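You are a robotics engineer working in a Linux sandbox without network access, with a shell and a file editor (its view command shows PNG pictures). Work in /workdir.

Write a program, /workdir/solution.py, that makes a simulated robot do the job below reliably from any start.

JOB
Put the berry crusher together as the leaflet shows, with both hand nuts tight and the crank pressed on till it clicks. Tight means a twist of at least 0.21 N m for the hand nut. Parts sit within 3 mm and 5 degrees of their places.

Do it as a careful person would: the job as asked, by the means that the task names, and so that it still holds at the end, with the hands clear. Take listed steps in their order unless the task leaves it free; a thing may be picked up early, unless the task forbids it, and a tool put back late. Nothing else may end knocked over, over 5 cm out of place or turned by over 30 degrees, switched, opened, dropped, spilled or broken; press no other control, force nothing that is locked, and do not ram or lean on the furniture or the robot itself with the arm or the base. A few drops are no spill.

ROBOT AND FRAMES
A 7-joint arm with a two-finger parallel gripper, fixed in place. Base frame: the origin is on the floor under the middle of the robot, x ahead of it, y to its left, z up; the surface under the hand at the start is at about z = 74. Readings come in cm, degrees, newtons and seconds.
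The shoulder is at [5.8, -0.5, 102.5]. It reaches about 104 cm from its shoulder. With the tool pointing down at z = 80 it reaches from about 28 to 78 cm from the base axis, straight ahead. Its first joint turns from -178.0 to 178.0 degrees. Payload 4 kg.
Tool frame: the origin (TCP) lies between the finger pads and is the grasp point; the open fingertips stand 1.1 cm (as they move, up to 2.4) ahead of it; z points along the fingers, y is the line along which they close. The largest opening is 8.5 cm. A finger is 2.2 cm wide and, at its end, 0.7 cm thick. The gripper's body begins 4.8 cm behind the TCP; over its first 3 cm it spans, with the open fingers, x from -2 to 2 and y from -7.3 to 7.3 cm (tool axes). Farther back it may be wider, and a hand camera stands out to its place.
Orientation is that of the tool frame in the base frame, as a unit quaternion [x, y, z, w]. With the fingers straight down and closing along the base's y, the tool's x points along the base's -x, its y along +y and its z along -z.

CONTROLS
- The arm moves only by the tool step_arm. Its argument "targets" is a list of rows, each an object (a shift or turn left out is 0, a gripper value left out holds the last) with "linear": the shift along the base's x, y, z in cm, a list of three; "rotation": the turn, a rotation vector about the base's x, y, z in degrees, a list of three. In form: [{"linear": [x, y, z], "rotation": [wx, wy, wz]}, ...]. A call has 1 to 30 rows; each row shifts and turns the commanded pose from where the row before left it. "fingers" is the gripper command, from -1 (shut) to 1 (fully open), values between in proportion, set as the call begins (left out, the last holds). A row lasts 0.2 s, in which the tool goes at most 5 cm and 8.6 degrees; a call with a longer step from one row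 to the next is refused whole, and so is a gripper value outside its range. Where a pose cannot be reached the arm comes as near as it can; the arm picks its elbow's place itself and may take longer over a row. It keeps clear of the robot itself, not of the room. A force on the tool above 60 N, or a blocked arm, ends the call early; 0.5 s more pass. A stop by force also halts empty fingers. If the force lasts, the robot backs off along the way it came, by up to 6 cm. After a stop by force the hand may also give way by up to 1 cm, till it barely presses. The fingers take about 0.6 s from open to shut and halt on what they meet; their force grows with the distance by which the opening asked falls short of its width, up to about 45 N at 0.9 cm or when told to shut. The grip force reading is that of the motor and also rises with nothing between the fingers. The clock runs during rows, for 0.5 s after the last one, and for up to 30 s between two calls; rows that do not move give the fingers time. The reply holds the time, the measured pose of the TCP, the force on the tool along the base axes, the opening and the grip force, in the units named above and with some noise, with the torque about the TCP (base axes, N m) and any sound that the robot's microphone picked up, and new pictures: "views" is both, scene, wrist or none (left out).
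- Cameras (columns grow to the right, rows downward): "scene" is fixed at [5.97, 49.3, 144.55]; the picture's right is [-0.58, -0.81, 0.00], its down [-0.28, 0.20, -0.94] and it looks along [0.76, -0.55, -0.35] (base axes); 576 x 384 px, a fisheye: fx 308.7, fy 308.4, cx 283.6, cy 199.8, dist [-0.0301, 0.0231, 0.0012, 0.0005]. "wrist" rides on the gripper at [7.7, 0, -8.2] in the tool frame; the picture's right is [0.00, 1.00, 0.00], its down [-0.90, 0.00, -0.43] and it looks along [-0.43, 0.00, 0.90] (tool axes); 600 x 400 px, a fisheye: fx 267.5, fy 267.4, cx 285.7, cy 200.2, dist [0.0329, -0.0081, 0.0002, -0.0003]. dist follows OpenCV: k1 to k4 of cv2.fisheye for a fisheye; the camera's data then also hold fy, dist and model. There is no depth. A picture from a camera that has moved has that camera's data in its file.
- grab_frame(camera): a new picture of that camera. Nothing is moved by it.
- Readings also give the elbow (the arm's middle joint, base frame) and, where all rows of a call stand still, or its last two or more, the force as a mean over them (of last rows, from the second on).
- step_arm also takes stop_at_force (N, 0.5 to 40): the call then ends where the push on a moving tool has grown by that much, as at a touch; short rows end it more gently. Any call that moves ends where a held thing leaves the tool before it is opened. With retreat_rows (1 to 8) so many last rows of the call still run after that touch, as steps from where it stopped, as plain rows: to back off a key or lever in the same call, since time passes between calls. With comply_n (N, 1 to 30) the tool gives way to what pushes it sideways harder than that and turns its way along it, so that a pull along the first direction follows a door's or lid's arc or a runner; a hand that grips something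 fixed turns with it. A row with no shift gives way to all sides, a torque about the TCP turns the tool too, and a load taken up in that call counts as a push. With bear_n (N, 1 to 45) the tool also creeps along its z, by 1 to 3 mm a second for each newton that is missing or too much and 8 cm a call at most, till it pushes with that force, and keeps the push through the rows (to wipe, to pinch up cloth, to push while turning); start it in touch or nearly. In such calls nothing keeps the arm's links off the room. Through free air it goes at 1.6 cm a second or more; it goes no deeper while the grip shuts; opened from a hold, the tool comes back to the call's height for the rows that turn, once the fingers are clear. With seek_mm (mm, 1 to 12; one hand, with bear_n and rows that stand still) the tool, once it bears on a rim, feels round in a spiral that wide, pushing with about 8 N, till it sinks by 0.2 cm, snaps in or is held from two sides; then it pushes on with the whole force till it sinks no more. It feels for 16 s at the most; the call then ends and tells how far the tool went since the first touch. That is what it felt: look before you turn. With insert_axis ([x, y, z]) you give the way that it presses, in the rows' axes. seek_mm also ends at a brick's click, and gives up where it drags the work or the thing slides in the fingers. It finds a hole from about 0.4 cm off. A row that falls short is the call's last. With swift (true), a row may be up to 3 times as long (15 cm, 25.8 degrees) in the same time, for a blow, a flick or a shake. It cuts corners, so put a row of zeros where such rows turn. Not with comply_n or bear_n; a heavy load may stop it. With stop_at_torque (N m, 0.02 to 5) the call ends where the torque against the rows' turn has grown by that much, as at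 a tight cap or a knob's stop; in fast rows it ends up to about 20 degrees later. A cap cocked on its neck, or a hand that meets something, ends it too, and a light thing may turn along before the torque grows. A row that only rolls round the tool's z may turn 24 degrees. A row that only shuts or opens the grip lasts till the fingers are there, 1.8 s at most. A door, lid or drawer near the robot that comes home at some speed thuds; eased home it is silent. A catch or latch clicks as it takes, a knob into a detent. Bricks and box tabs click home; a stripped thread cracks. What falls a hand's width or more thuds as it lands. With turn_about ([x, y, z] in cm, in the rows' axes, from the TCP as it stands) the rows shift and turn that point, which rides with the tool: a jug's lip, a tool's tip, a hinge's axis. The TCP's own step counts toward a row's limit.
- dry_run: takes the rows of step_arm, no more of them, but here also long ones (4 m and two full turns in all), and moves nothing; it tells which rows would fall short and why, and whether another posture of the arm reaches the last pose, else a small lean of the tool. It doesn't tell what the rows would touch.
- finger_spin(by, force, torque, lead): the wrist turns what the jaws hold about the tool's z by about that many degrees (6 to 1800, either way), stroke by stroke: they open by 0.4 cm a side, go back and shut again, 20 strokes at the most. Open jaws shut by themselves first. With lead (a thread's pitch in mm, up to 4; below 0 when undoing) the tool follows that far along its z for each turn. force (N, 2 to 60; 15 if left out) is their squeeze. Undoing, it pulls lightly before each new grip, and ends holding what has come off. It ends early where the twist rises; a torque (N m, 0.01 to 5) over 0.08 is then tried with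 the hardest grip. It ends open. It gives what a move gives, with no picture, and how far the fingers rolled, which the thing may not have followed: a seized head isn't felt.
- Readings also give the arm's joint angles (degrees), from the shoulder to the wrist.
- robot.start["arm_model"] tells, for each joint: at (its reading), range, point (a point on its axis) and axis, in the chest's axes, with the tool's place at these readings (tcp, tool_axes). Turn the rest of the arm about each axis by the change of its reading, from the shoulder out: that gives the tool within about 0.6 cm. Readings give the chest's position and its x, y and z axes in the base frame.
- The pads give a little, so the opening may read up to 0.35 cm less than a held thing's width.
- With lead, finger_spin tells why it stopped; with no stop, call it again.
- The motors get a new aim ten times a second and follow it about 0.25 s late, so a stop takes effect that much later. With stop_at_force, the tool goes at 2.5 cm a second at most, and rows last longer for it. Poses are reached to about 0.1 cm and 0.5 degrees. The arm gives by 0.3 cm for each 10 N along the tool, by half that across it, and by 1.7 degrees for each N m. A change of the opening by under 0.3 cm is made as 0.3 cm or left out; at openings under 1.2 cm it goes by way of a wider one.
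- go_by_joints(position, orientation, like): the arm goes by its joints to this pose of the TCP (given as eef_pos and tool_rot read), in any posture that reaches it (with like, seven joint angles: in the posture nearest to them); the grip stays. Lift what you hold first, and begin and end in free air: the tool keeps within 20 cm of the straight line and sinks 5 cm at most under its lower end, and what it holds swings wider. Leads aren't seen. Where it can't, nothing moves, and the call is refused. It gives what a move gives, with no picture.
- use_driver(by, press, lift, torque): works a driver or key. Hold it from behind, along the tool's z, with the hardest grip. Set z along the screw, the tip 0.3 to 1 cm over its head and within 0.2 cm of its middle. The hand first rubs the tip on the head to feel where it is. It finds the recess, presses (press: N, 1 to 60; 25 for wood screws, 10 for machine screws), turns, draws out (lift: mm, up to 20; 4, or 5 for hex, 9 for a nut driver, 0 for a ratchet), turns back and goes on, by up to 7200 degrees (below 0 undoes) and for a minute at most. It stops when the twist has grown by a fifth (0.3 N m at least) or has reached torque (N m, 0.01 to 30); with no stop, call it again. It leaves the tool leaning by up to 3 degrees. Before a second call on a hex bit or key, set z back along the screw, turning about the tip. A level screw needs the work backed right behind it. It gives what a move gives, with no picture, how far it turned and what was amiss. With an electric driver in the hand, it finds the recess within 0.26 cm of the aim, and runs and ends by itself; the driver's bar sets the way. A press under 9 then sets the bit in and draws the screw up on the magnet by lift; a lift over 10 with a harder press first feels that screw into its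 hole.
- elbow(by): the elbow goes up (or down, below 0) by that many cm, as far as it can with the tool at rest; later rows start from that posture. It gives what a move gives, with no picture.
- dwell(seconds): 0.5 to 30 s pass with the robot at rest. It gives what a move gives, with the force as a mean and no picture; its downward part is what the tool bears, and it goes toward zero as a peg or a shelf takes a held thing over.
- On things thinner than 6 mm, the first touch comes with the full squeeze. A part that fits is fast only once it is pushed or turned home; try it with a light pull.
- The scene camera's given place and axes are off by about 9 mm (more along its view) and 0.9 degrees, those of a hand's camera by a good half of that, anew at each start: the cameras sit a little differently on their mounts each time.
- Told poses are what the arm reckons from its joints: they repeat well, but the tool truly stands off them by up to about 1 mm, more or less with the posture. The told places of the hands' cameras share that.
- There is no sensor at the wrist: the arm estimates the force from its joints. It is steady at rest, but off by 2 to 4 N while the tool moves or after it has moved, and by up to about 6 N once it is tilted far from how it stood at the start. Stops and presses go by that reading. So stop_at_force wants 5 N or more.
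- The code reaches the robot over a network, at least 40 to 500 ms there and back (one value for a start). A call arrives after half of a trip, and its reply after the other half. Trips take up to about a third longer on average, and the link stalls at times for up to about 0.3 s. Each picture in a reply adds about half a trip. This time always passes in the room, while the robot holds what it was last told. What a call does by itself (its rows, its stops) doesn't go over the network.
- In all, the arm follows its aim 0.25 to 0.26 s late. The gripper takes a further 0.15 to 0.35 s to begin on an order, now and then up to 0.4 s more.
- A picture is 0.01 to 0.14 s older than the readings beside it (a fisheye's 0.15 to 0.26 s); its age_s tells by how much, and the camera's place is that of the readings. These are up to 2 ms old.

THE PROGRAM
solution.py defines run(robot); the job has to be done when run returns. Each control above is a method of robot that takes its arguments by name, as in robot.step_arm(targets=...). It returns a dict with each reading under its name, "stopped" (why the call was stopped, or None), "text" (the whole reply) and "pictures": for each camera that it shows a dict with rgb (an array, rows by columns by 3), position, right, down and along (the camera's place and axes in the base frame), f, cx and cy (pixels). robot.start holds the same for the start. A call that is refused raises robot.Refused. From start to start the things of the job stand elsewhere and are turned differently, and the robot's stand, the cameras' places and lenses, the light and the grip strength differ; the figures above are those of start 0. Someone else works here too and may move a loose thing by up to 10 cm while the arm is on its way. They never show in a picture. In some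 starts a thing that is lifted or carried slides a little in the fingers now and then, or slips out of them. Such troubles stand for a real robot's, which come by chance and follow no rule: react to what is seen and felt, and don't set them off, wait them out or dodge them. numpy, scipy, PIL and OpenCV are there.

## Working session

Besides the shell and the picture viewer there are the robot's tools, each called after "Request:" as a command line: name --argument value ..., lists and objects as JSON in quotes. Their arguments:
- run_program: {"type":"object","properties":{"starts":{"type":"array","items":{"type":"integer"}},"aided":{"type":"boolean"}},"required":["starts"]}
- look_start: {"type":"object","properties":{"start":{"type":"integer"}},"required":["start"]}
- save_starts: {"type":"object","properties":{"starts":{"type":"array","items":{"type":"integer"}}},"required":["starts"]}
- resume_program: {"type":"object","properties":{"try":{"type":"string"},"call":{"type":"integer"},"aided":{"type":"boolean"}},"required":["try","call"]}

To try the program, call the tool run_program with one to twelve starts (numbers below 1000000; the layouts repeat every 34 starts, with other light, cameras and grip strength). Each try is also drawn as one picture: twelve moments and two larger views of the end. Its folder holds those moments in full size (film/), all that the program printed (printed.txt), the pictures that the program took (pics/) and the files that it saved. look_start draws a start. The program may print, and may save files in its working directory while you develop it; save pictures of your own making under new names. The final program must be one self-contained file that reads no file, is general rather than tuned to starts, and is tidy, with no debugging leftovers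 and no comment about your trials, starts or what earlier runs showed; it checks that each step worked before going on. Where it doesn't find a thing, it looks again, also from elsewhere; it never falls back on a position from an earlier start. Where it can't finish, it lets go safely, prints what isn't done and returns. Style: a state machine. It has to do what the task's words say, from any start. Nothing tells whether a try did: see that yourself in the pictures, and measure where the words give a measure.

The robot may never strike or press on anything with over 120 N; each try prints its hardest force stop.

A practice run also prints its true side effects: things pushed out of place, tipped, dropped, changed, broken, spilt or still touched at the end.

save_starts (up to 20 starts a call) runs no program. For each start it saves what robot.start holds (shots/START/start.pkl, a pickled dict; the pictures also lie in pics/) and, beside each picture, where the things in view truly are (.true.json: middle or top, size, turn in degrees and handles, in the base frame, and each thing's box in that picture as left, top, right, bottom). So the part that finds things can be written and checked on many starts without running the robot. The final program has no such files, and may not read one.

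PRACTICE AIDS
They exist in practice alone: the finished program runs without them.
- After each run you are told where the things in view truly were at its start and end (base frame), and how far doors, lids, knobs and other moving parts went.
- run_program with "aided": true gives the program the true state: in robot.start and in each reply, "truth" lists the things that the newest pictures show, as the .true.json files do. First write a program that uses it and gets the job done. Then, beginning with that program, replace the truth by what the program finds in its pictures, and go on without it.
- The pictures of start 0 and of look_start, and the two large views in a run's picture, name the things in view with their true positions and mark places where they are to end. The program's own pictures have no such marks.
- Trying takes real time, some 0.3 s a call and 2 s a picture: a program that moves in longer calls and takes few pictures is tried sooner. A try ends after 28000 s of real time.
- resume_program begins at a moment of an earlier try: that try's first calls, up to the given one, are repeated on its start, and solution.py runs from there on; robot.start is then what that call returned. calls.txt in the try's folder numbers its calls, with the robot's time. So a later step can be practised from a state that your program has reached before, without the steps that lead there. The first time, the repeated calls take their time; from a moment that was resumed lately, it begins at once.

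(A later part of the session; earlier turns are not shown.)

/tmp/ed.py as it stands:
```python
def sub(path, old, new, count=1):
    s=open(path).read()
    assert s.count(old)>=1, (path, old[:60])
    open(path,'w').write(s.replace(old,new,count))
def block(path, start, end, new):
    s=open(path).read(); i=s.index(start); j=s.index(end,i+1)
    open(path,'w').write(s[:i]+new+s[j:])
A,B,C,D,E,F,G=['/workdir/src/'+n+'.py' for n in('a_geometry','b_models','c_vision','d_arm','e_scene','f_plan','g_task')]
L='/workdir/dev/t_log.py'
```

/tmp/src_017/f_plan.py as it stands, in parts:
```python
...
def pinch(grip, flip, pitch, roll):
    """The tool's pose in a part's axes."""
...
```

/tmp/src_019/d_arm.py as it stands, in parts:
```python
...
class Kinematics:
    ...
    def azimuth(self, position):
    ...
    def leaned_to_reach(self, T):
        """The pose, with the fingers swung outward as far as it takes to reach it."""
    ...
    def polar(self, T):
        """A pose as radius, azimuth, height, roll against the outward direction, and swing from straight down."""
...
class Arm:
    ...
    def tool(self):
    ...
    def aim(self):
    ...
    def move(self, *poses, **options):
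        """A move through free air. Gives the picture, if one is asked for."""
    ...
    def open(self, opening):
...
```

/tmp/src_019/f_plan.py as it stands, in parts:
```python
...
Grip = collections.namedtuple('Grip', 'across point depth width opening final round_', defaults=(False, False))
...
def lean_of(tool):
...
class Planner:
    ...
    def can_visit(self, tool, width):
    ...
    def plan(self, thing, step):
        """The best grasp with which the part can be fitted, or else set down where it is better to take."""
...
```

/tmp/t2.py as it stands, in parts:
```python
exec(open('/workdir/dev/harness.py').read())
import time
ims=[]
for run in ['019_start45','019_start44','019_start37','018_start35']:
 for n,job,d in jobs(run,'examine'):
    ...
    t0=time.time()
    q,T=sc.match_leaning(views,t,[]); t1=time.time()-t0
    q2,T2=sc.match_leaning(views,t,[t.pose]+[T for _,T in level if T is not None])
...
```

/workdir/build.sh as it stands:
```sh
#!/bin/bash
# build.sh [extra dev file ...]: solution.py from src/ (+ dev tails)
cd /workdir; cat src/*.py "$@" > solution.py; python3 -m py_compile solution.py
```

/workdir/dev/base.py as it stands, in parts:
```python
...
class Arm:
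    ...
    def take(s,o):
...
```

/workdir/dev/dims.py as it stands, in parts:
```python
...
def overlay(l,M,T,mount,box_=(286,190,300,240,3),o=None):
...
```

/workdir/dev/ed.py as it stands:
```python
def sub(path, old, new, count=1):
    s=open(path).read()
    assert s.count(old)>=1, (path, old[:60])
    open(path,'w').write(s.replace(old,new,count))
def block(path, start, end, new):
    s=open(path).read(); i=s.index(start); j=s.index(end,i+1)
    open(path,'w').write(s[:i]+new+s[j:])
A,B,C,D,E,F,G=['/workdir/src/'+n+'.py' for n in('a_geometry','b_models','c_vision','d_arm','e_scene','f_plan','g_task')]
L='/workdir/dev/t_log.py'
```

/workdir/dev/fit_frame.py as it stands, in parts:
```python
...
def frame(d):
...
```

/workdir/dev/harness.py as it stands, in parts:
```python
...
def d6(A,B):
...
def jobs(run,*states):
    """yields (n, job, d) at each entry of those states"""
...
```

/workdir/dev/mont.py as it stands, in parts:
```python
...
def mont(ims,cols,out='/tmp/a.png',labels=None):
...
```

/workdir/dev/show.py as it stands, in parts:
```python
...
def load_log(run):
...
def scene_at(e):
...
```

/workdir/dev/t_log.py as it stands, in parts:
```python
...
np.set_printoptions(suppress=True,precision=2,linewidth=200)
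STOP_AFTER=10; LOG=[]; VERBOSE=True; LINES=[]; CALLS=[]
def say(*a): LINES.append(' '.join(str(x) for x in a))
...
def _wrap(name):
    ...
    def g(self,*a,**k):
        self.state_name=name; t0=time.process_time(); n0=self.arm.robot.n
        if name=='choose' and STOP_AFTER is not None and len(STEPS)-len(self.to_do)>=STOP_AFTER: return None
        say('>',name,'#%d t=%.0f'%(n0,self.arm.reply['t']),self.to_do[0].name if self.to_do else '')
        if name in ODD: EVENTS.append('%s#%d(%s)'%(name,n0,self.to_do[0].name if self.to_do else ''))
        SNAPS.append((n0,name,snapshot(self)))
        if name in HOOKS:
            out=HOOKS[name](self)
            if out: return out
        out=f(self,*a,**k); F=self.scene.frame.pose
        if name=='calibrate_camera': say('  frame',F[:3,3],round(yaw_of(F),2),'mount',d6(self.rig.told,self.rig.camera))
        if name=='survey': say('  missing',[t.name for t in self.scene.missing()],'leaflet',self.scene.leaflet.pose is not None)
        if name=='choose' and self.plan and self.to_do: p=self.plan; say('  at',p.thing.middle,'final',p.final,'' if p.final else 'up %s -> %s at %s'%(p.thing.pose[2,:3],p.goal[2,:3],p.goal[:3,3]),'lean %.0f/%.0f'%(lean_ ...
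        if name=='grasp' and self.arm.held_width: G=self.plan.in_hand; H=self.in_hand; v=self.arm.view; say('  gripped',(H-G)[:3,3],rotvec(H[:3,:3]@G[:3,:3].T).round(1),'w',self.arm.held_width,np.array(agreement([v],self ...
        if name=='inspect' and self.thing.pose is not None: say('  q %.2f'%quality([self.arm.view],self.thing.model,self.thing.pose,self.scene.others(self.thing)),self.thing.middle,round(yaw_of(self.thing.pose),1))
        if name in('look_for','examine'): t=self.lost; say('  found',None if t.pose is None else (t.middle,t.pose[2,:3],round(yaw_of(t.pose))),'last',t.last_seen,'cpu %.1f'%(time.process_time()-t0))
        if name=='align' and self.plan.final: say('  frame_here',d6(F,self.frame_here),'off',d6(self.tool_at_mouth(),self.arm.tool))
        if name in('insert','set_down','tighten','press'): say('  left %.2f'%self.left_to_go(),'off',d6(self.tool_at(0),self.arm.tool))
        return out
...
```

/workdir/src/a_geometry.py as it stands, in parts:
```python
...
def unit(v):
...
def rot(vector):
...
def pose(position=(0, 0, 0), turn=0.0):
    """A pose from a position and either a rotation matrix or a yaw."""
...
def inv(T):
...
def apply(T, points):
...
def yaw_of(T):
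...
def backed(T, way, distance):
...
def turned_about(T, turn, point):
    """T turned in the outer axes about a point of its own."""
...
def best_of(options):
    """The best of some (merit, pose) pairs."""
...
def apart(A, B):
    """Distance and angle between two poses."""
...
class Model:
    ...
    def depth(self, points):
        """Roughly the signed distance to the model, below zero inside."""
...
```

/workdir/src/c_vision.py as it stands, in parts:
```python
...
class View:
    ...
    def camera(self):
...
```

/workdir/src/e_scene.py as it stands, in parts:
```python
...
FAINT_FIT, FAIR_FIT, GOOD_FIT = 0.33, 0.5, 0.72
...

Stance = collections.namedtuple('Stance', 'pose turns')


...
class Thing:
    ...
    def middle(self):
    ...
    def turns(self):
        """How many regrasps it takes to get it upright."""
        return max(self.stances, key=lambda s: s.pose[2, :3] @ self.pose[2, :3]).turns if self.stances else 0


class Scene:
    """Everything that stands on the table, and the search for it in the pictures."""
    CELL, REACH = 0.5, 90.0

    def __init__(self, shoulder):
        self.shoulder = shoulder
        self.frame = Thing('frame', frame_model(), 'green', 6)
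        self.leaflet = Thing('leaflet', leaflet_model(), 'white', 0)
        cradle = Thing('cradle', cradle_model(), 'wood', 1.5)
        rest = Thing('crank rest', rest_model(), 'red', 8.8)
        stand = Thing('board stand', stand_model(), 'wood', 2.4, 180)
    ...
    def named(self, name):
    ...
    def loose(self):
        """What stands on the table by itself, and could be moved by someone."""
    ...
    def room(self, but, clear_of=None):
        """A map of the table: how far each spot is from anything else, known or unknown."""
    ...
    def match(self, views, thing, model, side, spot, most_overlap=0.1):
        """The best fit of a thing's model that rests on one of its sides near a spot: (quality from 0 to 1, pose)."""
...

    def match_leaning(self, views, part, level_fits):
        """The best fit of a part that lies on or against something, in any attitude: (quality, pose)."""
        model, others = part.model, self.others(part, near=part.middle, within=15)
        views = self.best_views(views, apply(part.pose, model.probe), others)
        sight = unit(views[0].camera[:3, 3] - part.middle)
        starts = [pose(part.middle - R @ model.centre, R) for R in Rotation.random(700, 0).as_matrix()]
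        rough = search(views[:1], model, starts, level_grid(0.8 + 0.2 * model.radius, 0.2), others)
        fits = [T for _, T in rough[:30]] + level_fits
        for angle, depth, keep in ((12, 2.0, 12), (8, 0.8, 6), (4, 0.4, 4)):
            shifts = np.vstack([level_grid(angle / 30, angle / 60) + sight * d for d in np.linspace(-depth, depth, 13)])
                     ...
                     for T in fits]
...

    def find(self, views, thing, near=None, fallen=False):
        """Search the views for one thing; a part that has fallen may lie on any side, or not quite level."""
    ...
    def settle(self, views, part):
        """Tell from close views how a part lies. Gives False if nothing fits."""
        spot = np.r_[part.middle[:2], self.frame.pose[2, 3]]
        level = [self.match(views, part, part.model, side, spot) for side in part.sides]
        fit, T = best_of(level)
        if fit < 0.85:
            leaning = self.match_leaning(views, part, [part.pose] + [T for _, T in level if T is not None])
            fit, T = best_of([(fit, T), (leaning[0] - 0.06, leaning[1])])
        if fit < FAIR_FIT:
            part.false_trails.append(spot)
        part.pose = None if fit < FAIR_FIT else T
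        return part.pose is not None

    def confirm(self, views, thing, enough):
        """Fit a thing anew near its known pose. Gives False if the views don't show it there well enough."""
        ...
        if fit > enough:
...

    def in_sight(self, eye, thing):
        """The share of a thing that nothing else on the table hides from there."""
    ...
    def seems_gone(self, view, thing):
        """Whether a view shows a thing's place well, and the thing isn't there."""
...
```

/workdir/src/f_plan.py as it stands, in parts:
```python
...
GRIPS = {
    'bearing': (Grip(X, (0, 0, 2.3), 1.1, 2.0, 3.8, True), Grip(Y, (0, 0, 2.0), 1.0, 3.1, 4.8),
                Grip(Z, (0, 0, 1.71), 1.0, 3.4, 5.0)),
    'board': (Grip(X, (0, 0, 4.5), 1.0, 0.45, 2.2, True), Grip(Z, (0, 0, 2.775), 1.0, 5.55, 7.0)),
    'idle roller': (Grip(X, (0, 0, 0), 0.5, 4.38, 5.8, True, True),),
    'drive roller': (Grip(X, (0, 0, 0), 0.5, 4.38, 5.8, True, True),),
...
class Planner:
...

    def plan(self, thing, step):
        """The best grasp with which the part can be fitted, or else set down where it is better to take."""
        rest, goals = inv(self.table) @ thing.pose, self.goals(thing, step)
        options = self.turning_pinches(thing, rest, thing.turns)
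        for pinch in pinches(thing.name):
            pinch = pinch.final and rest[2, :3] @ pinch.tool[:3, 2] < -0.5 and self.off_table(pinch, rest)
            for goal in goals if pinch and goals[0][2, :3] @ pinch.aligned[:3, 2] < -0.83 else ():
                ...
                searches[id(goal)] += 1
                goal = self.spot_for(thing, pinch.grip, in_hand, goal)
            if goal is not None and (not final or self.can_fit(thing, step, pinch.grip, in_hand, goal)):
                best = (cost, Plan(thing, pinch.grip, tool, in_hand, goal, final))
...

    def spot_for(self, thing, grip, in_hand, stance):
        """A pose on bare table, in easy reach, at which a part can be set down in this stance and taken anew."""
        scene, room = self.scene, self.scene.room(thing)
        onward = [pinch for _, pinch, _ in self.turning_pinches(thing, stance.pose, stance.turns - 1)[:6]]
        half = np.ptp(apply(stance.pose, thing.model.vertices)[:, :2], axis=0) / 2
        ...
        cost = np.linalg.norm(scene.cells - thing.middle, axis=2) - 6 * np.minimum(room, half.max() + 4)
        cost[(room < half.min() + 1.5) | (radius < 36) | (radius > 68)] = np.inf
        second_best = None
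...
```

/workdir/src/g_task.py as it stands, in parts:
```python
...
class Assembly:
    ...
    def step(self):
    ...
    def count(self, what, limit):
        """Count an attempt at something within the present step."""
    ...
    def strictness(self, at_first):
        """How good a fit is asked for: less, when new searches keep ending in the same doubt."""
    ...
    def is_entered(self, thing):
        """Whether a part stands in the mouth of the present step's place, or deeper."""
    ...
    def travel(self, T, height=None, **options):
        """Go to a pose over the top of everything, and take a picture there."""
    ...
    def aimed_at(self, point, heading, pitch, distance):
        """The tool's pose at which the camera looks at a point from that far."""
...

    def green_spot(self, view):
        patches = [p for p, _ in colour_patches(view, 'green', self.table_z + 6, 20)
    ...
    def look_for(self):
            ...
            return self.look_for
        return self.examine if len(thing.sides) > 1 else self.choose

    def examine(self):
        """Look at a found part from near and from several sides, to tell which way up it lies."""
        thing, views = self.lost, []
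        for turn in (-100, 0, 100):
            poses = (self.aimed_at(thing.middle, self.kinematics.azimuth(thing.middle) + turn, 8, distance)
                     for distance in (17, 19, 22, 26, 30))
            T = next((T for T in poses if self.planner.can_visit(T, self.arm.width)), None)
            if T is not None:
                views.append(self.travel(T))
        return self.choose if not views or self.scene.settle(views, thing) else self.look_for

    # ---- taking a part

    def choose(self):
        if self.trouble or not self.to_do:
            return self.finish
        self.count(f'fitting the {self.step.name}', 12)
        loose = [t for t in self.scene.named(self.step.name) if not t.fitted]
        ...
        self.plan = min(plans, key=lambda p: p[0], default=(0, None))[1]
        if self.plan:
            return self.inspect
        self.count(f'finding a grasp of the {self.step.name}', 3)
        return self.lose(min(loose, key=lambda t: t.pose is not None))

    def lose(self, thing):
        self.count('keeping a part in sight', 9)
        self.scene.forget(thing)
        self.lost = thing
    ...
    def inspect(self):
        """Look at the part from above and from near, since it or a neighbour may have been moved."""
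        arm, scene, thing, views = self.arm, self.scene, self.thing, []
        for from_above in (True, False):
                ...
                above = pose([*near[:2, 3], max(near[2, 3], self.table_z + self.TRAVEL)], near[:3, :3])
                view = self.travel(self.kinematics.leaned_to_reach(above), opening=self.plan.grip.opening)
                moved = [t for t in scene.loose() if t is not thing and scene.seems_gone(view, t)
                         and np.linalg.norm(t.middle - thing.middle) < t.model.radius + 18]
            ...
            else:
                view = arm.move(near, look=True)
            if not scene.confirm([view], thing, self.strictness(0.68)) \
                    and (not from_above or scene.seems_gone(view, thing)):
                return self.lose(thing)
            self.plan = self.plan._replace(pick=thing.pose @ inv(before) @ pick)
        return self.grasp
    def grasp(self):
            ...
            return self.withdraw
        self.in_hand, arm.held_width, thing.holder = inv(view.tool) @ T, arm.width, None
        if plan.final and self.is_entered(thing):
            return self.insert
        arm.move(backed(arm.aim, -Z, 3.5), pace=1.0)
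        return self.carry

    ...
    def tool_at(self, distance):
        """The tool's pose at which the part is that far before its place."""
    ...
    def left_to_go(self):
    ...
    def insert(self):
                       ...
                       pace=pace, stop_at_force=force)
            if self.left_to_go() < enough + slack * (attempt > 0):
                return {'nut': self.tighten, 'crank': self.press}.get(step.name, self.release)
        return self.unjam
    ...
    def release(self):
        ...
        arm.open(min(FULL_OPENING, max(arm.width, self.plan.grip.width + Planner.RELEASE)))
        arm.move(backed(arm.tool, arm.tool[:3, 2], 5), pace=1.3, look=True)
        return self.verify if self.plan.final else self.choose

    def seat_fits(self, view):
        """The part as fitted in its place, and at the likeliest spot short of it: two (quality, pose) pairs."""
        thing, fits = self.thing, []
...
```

```bash
cd /workdir; cat > /tmp/e2.py <<'E'
exec(open('/workdir/dev/ed.py').read())
sub(E,"""
Stance = collections""","""
# The axis about which a part looks the same after each turn of so many degrees, apart from the upright one.
SYMMETRIES = {'board': (X, 180), 'idle roller': (Y, 3), 'drive roller': (Y, 3)}

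Stance = collections""")
sub(E,""".turns if self.stances else 0
""",""".turns if self.stances else 0

    def levelled(self, T, table_z):
        \"\"\"The most upright of the poses that look like this one, set square on the table if it is nearly so.\"\"\"
        centre, (axis, step) = self.model.centre, SYMMETRIES.get(self.name, (Z, 360))
        T = max((turned_about(T, rot(T[:3, :3] @ axis * angle), centre) for angle in range(0, 360, step)),
                key=lambda twin: twin[2, 2])
        for stance in self.stances:
            up, rise = T[:3, :3] @ stance.pose[2, :3], apply(T, centre)[2] - table_z - apply(stance.pose, centre)[2]
            if up[2] > math.cos(math.radians(5)) and rise < 0.3:
                return backed(turned_about(T, Rotation.align_vectors([Z], [up])[0].as_matrix(), centre), Z, rise)
        return T
""")
sub(E,"def match_leaning(self, views, part, level_fits):\n        \"\"\"The best fit of a part that lies on or against something, in any attitude: (quality, pose).\"\"\"",
 "def match_freely(self, views, part, guesses):\n        \"\"\"The best fit of a part in any attitude, since it may lie on or against something: (quality, pose).\"\"\"")
sub(E,"fits = [T for _, T in rough[:30]] + level_fits","fits = [T for _, T in rough[:30]] + guesses")
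block(E,"        level = [self.match(views, part","    def confirm",'''        level = [self.match(views, part, part.model, side, spot) for side in part.sides]
        fit, T = best_of([*level, self.match_freely(views, part, [part.pose] + [T for fit, T in level if fit > 0])])
        if fit < FAIR_FIT:
            part.false_trails.append(spot)
        part.pose = None if fit < FAIR_FIT else part.levelled(T, spot[2])
        return part.pose is not None

''')
# planner
sub(F,"""    def plan(self, thing, step):
        \"\"\"The best grasp with which the part can be fitted, or else set down where it is better to take.\"\"\"
        rest, goals = inv(self.table) @ thing.pose, self.goals(thing, step)
""","""    def plan(self, thing, step=None, clear_of=None):
        \"\"\"The best grasp with which the part can be fitted, or else set down where it is better to take.\"\"\"
        rest, goals = inv(self.table) @ thing.pose, self.goals(thing, step) if step else ()
""")
sub(F,"            pinch = pinch.final and rest[2","            pinch = goals and pinch.final and rest[2")
sub(F,"goal = self.spot_for(thing, pinch.grip, in_hand, goal)\n            if goal is not None and","goal = self.spot_for(thing, pinch.grip, in_hand, goal, clear_of)\n            if goal is not None and")
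sub(F,"""    def spot_for(self, thing, grip, in_hand, stance):""","""    def clearing(self, part):
        \"\"\"A grasp that takes the nearest loose part away from one that can't be got at; or None.\"\"\"
        def gap(other):
            return other.model.depth(apply(inv(other.pose) @ part.pose, part.model.probe)).min()

        neighbours = [t for t in self.scene.loose() if t in self.scene.parts and t is not part and gap(t) < 3]
        return next(filter(None, (self.plan(t, clear_of=part)[1] for t in sorted(neighbours, key=gap))), None)

    def spot_for(self, thing, grip, in_hand, stance, clear_of=None):""")
sub(F,"self.scene.room(thing)\n","self.scene.room(thing, clear_of)\n")
sub(F,"""    'bearing': (Grip(X, (0, 0, 2.3), 1.1, 2.0, 3.8, True), Grip(Y, (0, 0, 2.0), 1.0, 3.1, 4.8),
                Grip(Z, (0, 0, 1.71), 1.0, 3.4, 5.0)),
    'board': (Grip(X, (0, 0, 4.5), 1.0, 0.45, 2.2, True), Grip(Z, (0, 0, 2.775), 1.0, 5.55, 7.0)),
""","""    'bearing': (Grip(X, (0, 0, 2.3), 1.1, 2.0, 3.8, True), Grip(X, (0, 0, 1.1), 1.1, 2.0, 3.8),
                Grip(Y, (0, 0, 2.0), 1.0, 3.1, 4.8), Grip(Z, (0, 0, 1.71), 1.0, 3.4, 5.0)),
    'board': (Grip(X, (0, 0, 4.5), 1.0, 0.45, 2.2, True), Grip(Z, (0, 0, 2.775), 1.0, 5.55, 7.0),
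              *(Grip(X, (0, y, z), 1.0, 0.45, 2.2) for y, z in ((0, 1.05), (3.8, 2.775), (-3.8, 2.775)))),
""")
# task
block(G,"        return self.examine if len(thing.sides)","    # ---- taking a part",'''        return self.examine

    def close_look(self, thing, turn):
        """A free pose from which the camera sees a part from near and from that side; or None."""
        poses = (self.aimed_at(thing.middle, self.kinematics.azimuth(thing.middle) + turn, 8, distance)
                 for distance in (17, 19, 22, 26, 30) if distance > 2.2 * thing.model.radius)
        return next((T for T in poses if self.planner.can_visit(T, self.arm.width)), None)

    def examine(self):
        """Look at a found part from near and from three open sides, to tell how it lies."""
        thing = self.lost
        poses = {turn: T for turn in range(-140, 141, 20) if (T := self.close_look(thing, turn)) is not None}
        sight = {turn: self.scene.in_sight((T @ self.rig.camera)[:3, 3], thing) for turn, T in poses.items()}
        turns = max(itertools.combinations(poses, 3), default=tuple(poses),
                    key=lambda c: sum(sight[turn] for turn in c) + min(*np.diff(c), 100) / 120)
        views = [self.travel(poses[turn]) for turn in turns]
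        return self.choose if not views or self.scene.settle(views, thing) else self.look_for

''')
sub(G,"""        if self.plan:
            return self.inspect
        self.count(f'finding a grasp of the {self.step.name}', 3)
        return self.lose(min(loose, key=lambda t: t.pose is not None))
""","""        if self.plan:
            return self.inspect
        attempt = self.count(f'finding a grasp of the {self.step.name}', 6)
        thing = min(loose, key=lambda t: t.pose is not None)
        if attempt % 2 and thing.pose is not None:
            self.plan = self.planner.clearing(thing)
        return self.inspect if self.plan else self.lose(thing)
""")
sub(G,"""                view = self.travel(self.kinematics.leaned_to_reach(above), opening=self.plan.grip.opening)
""","""                above = self.kinematics.leaned_to_reach(above)
                view = self.travel(self.aside(above, thing), opening=self.plan.grip.opening)
""")
sub(G,"""                view = arm.move(near, look=True)
            if not scene.confirm([view], thing, self.strictness(0.68)) \\
                    and (not from_above or scene.seems_gone(view, thing)):
                return self.lose(thing)
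""","""                view = arm.move(above, near, look=True)
            if not scene.confirm([view], thing, self.strictness(0.68)) and (
                    scene.seems_gone(view, thing) if from_above else scene.in_sight(view.camera[:3, 3], thing) > 0.3):
                return self.lose(thing)
""")
sub(G,"arm, scene, thing, views = self.arm, self.scene, self.thing, []","arm, scene, thing = self.arm, self.scene, self.thing")
sub(G,"""    def green_spot(self""","""    def aside(self, tool, thing):
        \"\"\"Between the fingers a board is seen edge-on, so it is looked at from a little toward the frame's middle.\"\"\"
        across = unit(tool[:3, 1] * [1, 1, 0])
        side = np.sign(across @ (self.scene.frame.pose - tool)[:3, 3]) * (thing.name == 'board')
        return self.kinematics.leaned_to_reach(backed(tool, -side * across, 5.5))

    def green_spot(self""")
sub(G,"""        arm.move(backed(arm.tool, arm.tool[:3, 2], 5), pace=1.3, look=True)
        return self.verify if self.plan.final else self.choose
""","""        arm.move(backed(arm.tool, arm.tool[:3, 2], 5), pace=1.3, look=True)
        if self.plan.final and self.thing.name == 'board':
            self.travel(self.aside(backed(arm.tool, -Z, 3), self.thing), height=0)
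        return self.verify if self.plan.final else self.choose
""")
sub(G,"""            if self.left_to_go() < enough + slack * (attempt > 0):
""","""            if attempt == 2 and apart(arm.tool, self.tool_at(0))[1] > 5:
                break
            if self.left_to_go() < enough + slack * (attempt > 0):
""")
E
python3 /tmp/e2.py; ./build.sh dev/t_log.py; sed -i 's/match_leaning/match_freely/g' /tmp/t2.py
cat > /tmp/t4.py <<'E'
exec(open('/workdir/dev/harness.py').read())
import time
for run in ['019_start45','019_start44','019_start37','018_start35']:
 for n,job,d in jobs(run,'examine'):
    t=job.lost; sc=job.scene; t.false_trails=[]
    views=[]; k=1
    while job.pic+k<len(d['log']) and d['log'][job.pic+k]['state']=='examine': views.append(job.pics(k)); k+=1
    t0=time.time(); ok=sc.settle(views,t)
    print(run,n,t.name,ok,t.middle.round(2),t.pose[2,:3].round(2),'%.0fs'%(time.time()-t0))
    t0=time.time(); c,p=job.planner.plan(t,job.step); print('   plan %.0f'%c,p and (p.final,p.grip.across,round(lean_of(p.pick))),'%.1fs'%(time.time()-t0))
    p=job.planner.clearing(t); print('   clearing',p and (p.thing.name,p.thing.middle.round(1),p.goal[:3,3].round(1)))
    got=[]; job.travel=lambda T: got.append((round(job.kinematics.polar(T)[3]),round(sc.in_sight((T@job.rig.camera)[:3,3],t),2)))
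    st=sc.settle; sc.settle=lambda *a: True; job.examine(); sc.settle=st; print('   views',got)
for n,job,d in jobs('019_start45','look_for'):
    t=job.lost; t.false_trails=[]; views=[]; k=1
    for k in (1,2): views.append(job.pics(k))
    if n<66: print(n,job.scene.find(views,t,t.last_seen,True),t.pose is not None and t.middle.round(1))
E
python3 /tmp/t4.py
```

```text
019_start45 72 bearing True [56.44 16.83 76.15] [-0.18  0.96  0.2 ] 8s
   plan 305 (False, array([0., 0., 1.]), 32) 8.1s
   clearing None
   views [(-138, np.float64(1.0)), (-40, np.float64(1.0)), (139, np.float64(0.93))]
019_start45 78 bearing True [56.43 16.84 76.15] [-0.18 -0.96 -0.21] 7s
   plan 303 (False, array([0., 0., 1.]), 33) 4.1s
   clearing None
   views [(-138, np.float64(1.0)), (-40, np.float64(1.0)), (139, np.float64(0.97))]
019_start44 108 board True [70.36 28.44 74.26] [-1. -0.  0.] 7s
   plan 372 (False, array([0., 0., 1.]), 0) 0.5s
   clearing None
   views [(-140, np.float64(1.0)), (-40, np.float64(1.0)), (60, np.float64(1.0))]
019_start37 64 bearing True [75.31 20.61 75.71] [-0. -0.  1.] 8s
   plan 15 (True, array([1., 0., 0.]), 6) 0.1s
   clearing ('nut', array([75.1, 15.4, 75.3]), array([72., 11., 74.]))
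   views [(-140, np.float64(1.0)), (-39, np.float64(1.0)), (59, np.float64(1.0))]
019_start37 158 keeper True [66.23 28.21 74.95] [0. 0. 1.] 8s
   plan 3 (True, array([1., 0., 0.]), 0) 0.3s
   clearing None
   views [(-140, np.float64(1.0)), (-39, np.float64(1.0)), (59, np.float64(1.0))]
018_start35 56 bearing True [ 70.38 -17.96  75.65] [ 0. -1.  0.] 11s
   plan 210 (False, array([1., 0., 0.]), 0) 1.9s
   clearing None
   views [(-139, np.float64(1.0)), (-39, np.float64(1.0)), (56, np.float64(1.0))]
56 True [56.3 17.3 75. ]
58 True [56.3 16.5 75.6]
60 True [56.1 16.7 75. ]
65 True [56.4 17.2 75.7]Traceback (most recent call last):
  File "/tmp/t4.py", line 16, in <module>
    for k in (1,2): views.append(job.pics(k))
                                 ~~~~~~~~^^^
  File "<string>", line 19, in <lambda>
IndexError: list index out of range
```

```bash
cd /workdir; cat > /tmp/e3.py <<'E'
exec(open('/workdir/dev/ed.py').read())
sub(F,"(radius < 36) | (radius > 68)] = np.inf","(radius < 36) | (radius > (76 if clear_of else 68))] = np.inf")
sub(G,"key=lambda c: sum(sight[turn] for turn in c) + min(*np.diff(c), 100) / 120)","key=lambda c: sum(sight[turn] - abs(turn) / 2000 for turn in c) + min(*np.diff(c), 100) / 120)")
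E
python3 /tmp/e3.py; ./build.sh dev/t_log.py; cat > /tmp/t5.py <<'E'
exec(open('/workdir/dev/harness.py').read())
import time
for n,job,d in jobs('019_start45','examine'):
    t=job.lost; sc=job.scene; t.pose=np.load('/tmp/T45.npy'); h=sc.named('hopper')[0]
    p=job.planner.clearing(t); print('   clearing',p and (p.thing.name,p.thing.middle.round(1),p.goal[:3,3].round(1),yaw_of(p.goal)))
    room=sc.room(h,t); rad=np.linalg.norm((sc.cells-sc.shoulder)[...,:2],axis=2)
    im=np.dstack([np.clip(room*20,0,255),(room>7.9)*200,((rad<76)&(rad>36))*120]).astype(np.uint8)
    cv2.imwrite('/tmp/a.png',cv2.resize(im[::-1,::-1],None,fx=3,fy=3)); break
E
python3 /tmp/t5.py
```

```text
   clearing ('hopper', array([58.6, 25.8, 77.7]), array([58.6, 31. , 74.1]), -9.487084046085785)
```

View /tmp/a.png

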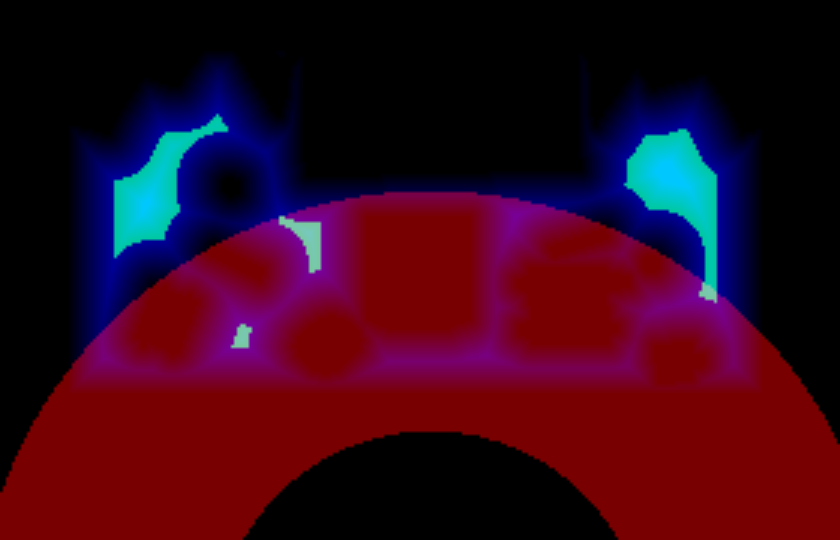

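```bash
cd /workdir
printf '019_start45 56 look_for\nglobals().update(STOP_AFTER=4)\n' > dev/resume.txt
```

```text
(no output)
```

Request:
resume_program --try "019_start45" --call 56

```text
start 45: the program ran to its end; ended at 337 s after 47 calls; force stops 0; side effects: none; picture: runs/020_start45/film.png
truly, at the start (base frame, cm): brass bearing middle [58.1, -10.4, 75.7], turned -175.0 degrees; brass bearing middle [52.3, 7.7, 75.7], turned 32.0 degrees; brass bearing middle [57.6, 13.7, 75.7], turned 160.0 degrees; brass bearing middle [70.7, -10.7, 75.7], turned 51.0 degrees; splash board middle [61.1, 46.0, 77.6], turned -18.0 degrees; splash board middle [59.7, 41.8, 77.6], turned -18.0 degrees; long drive roller middle [66.5, -23.9, 77.2], turned 1.0 degrees; black idle roller middle [58.9, -23.1, 77.2], turned 1.0 degrees; keeper bar middle [73.2, -24.8, 74.9], turned 19.0 degrees; keeper bar middle [70.1, 32.4, 74.9], turned 153.0 degrees; red hopper middle [58.5, 25.8, 77.6], turned 2.0 degrees; hand nut middle [69.8, -36.7, 75.3], turned 50.0 degrees; hand nut middle [82.7, 33.3, 75.3], turned 14.0 degrees; red crank middle [53.5, -42.1, 79.6], turned -86.0 degrees
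truly, at the end (base frame, cm): brass bearing middle [71.4, -3.3, 83.5], turned -90.0 degrees; brass bearing middle [71.4, 7.3, 83.5], turned 90.0 degrees; brass bearing middle [66.7, -3.3, 83.5], turned 90.0 degrees; brass bearing middle [66.7, 7.3, 83.5], turned 90.0 degrees; splash board middle [61.1, 46.0, 77.6], turned -18.0 degrees; splash board middle [59.7, 41.8, 77.6], turned -18.0 degrees; long drive roller middle [66.5, -23.9, 77.2], turned 1.0 degrees; black idle roller middle [58.9, -23.1, 77.2], turned 1.0 degrees; keeper bar middle [73.2, -24.8, 74.9], turned 19.0 degrees; keeper bar middle [70.1, 32.4, 74.9], turned 153.0 degrees; red hopper middle [58.4, 27.5, 77.6], turned -3.0 degrees; hand nut middle [69.8, -36.7, 75.3], turned 50.0 degrees; hand nut middle [82.7, 33.3, 75.3], turned 14.0 degrees; red crank middle [53.5, -42.1, 79.6], turned -86.0 degrees; roller cradle middle [62.8, -23.0, 75.8], turned -89.0 degrees; leaflet middle [95.6, -1.1, 87.3], turned -89.0 degrees
left 10 cpu 24 look_for#56(bearing) slid#75(bearing 0.11 3)
```

```bash
cd /workdir; dev/lg 020_start45 | cut -c1-200
```

```text
> look_for #56 t=181 bearing
 found (array([56.32, 16.56, 75.61]), array([-0., 1., 0.]), -136) last [57.71 13.66 88.89] cpu 1.1
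> examine #58 t=191 bearing
 found (array([56.46, 16.82, 76.13]), array([-0.18, 0.96, 0.21]), -138) last [57.71 13.66 88.89] cpu 10.3
> choose #64 t=215 bearing
 at [56.46 16.82 76.13] final False up [-0.18 0.96 0.21] -> [0. 1. 0.] at [ 54.08 -12.09 75.56] lean 32/18 cpu 8.7
 q 0.80 [56.43 16.83 76.13] -137.1
 #71 {fingers: -1.0} 1 z 77.32 F [-3.43, -0.72, 0.64] Tz -0.28 w 3.35 g 36.2 |
 gripped [-0.26 0. 0.32] [-0. 0. 0.1] w 3.35 [0.32 0.7 0.82]
 hold slid True [-0.01 0.01 0.11] [ 0. -2.6 -0. ] [0.86 0.92 0.81] was 0.36
> set_down #76 t=268 bearing
 #77 {saf: 7} 8 z 77.01 F [-2.0, 0.6, 7.6] Tz 0.06 w 3.35 g 35.8 |
 left 0.00 off [ 0.01 0.05 -0.01] [ 0.2 -0.1 -0.1]
> choose #79 t=274 bearing
 at [ 53.08 -13.48 75.56] final False up [0. 1. 0.] -> [0. 0. 1.] at [ 53.58 -11.48 73.98] lean 42/48 cpu 0.3
 q 0.72 [ 53.22 -13.54 75.56] -35.0
 #84 {fingers: -1.0} 1 z 76.56 F [-4.37, 0.35, 3.11] Tz -0.31 w 2.0 g 35.6 |
 gripped [-0.06 0.02 0.06] [ 0. -0. -0.] w 2.0 [0.81 0.96 0.82]
 hold slid False [-0. -0. 0.] [0. 0. 0.] [0.8 0.92 0.82] was 0.80
> set_down #88 t=299 bearing
 #89 {saf: 7} 8 z 77.29 F [0.7, -1.2, 1.0] Tz 0.01 w 2.0 g 36.2 | stopped in row 8: forceg
 left 0.12 off [-0.07 0.04 -0.11] [-0.2 -0.1 0.1]
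> choose #91 t=305 bearing
 at [ 53.58 -11.48 75.69] final True lean 0/0 cpu 0.2
 q 0.83 [ 53.58 -11.29 75.69] 6.3
 #97 {fingers: -1.0} 1 z 77.64 F [-2.21, -0.92, 4.54] Tz -0.03 w 2.0 g 35.4 |
 gripped [-0.01 -0. -0.01] [-0. 0. -0.] w 2.0 [0.8 0.94 0.81]
 hold slid False [ 0. -0. 0.] [-0. 0. 0.] [0.75 0.82 0.81] was 0.75
 frame_here [ 0.03 -0.06 -0. ] [-0. -0. -0.] off [-0.08 0.05 0.02] [ 0.1 -0.1 0.2]
 #101 {saf: 16} 14 z 85.43 F [-2.8, -1.2, 5.1] Tz 0.01 w 2.0 g 35.8 |
 left -0.02 off [-0.04 0.03 0.02] [0.1 0.1 0.2]
 seated 0.71 [-0.06 0.05 -0.01] [ 0.4 0.1 -0.4] proud 0.62 at 0.6
```

```bash
cd /workdir; cat > /tmp/t6.py <<'E'
exec(open('/workdir/dev/harness.py').read())
d,L=load_log('020_start45'); ims=[]; lab=[]
for n in sorted(L):
    if 56<n<80:
        e=L[n]; sc=scene_at(e); h=sc.named('hopper')[0]; T0=h.pose.copy()
        ok=sc.confirm([e['view']],h,0.5); print(n,e['state'],ok,d6(T0,h.pose))
        if n in(62,67,68,69,71,74,75,76): ims.append(overlay(e['view'],[(h.model,T0)])); lab.append(str(n))
mont(ims,3,labels=lab)
E
python3 /tmp/t6.py
```

```text
57 look_for True [-0.05 -0.04  0.  ] [ 0. -0.  0.]
58 look_for True [-0.01 -0.03 -0.  ] [ 0.  0. -0.]
60 examine True [-0.04 -0.01  0.  ] [-0.  -0.   0.1]
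62 examine True [-0.05  0.02 -0.  ] [ 0. -0. -0.]
64 examine True [-0.03 -0.03  0.  ] [ 0. -0. -0.]
67 inspect True [-0.   -0.02 -0.  ] [-0.  -0.  -0.1]
68 inspect True [ 0.01 -0.01 -0.  ] [0.  0.  0.1]
71 grasp True [-0.08  0.05  0.  ] [ 0.  0. -0.]
75 carry False [0. 0. 0.] [0. 0. 0.]
79 release False [0. 0. 0.] [0. 0. 0.]
```

View /tmp/a.png

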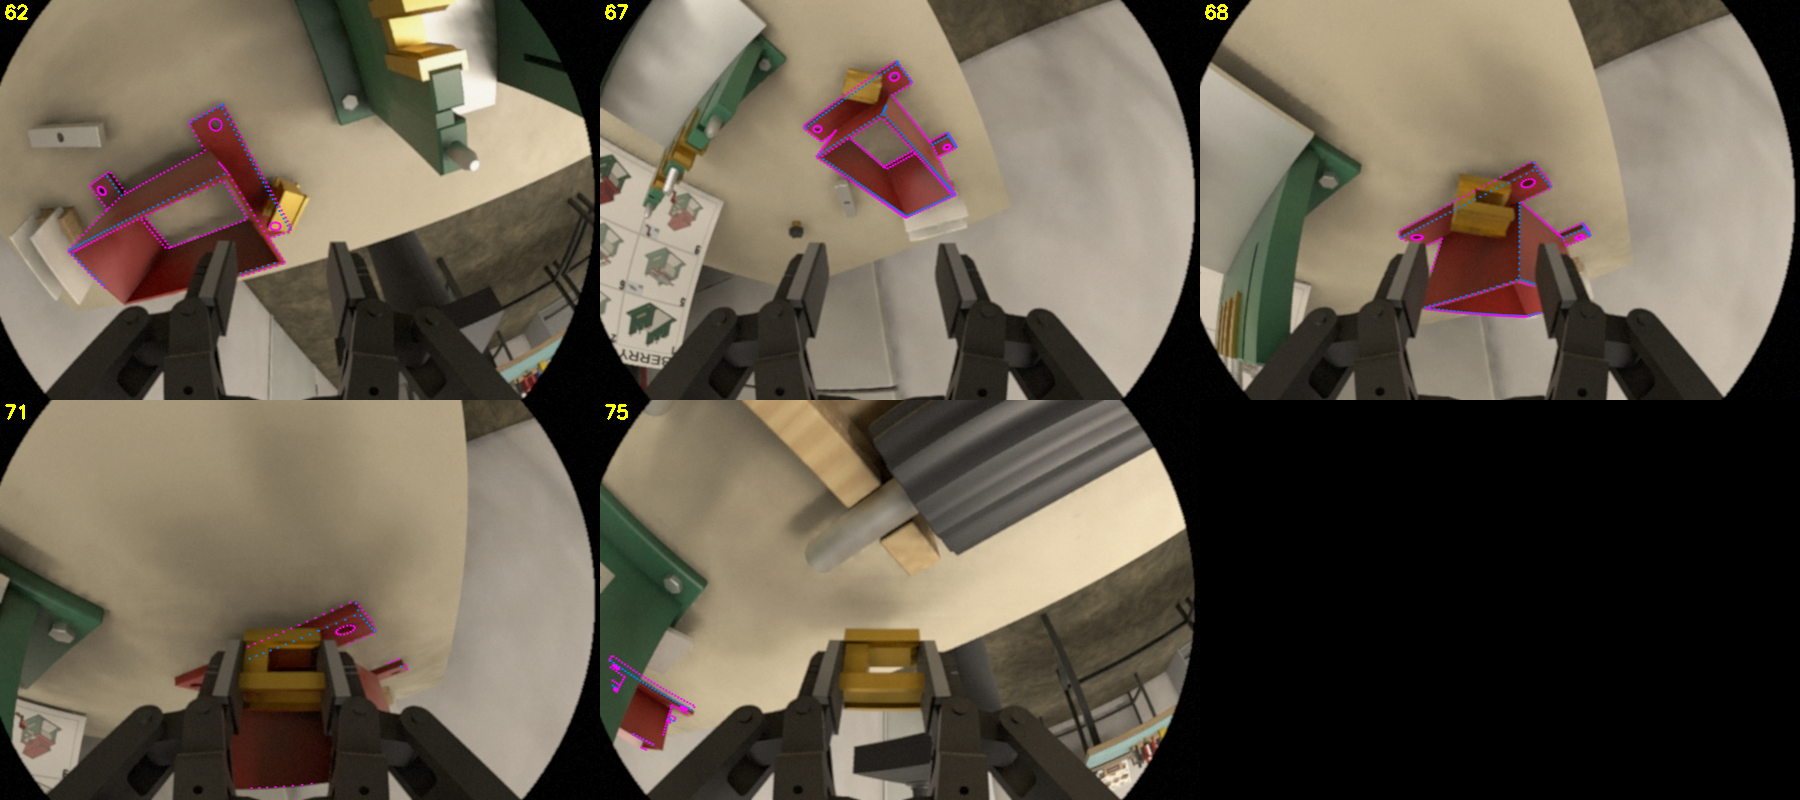

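```bash
cd /workdir; cat > /tmp/e4.py <<'E'
exec(open('/workdir/dev/ed.py').read())
sub(G,"""        self.in_hand, arm.held_width, thing.holder = inv(view.tool) @ T, arm.width, None
        if plan.final and self.is_entered(thing):
            return self.insert
        arm.move(backed(arm.aim, -Z, 3.5), pace=1.0)
""","""        way_in = -Z if thing.holder else arm.aim[:3, 2]
        self.in_hand, arm.held_width, thing.holder = inv(view.tool) @ T, arm.width, None
        if plan.final and self.is_entered(thing):
            return self.insert
        arm.move(backed(arm.aim, way_in, 4), pace=1.0)
""")
sub(L,"STOP_AFTER=10","STOP_AFTER=None")
E
python3 /tmp/e4.py; ./build.sh dev/t_log.py
```

```text
(no output)
```

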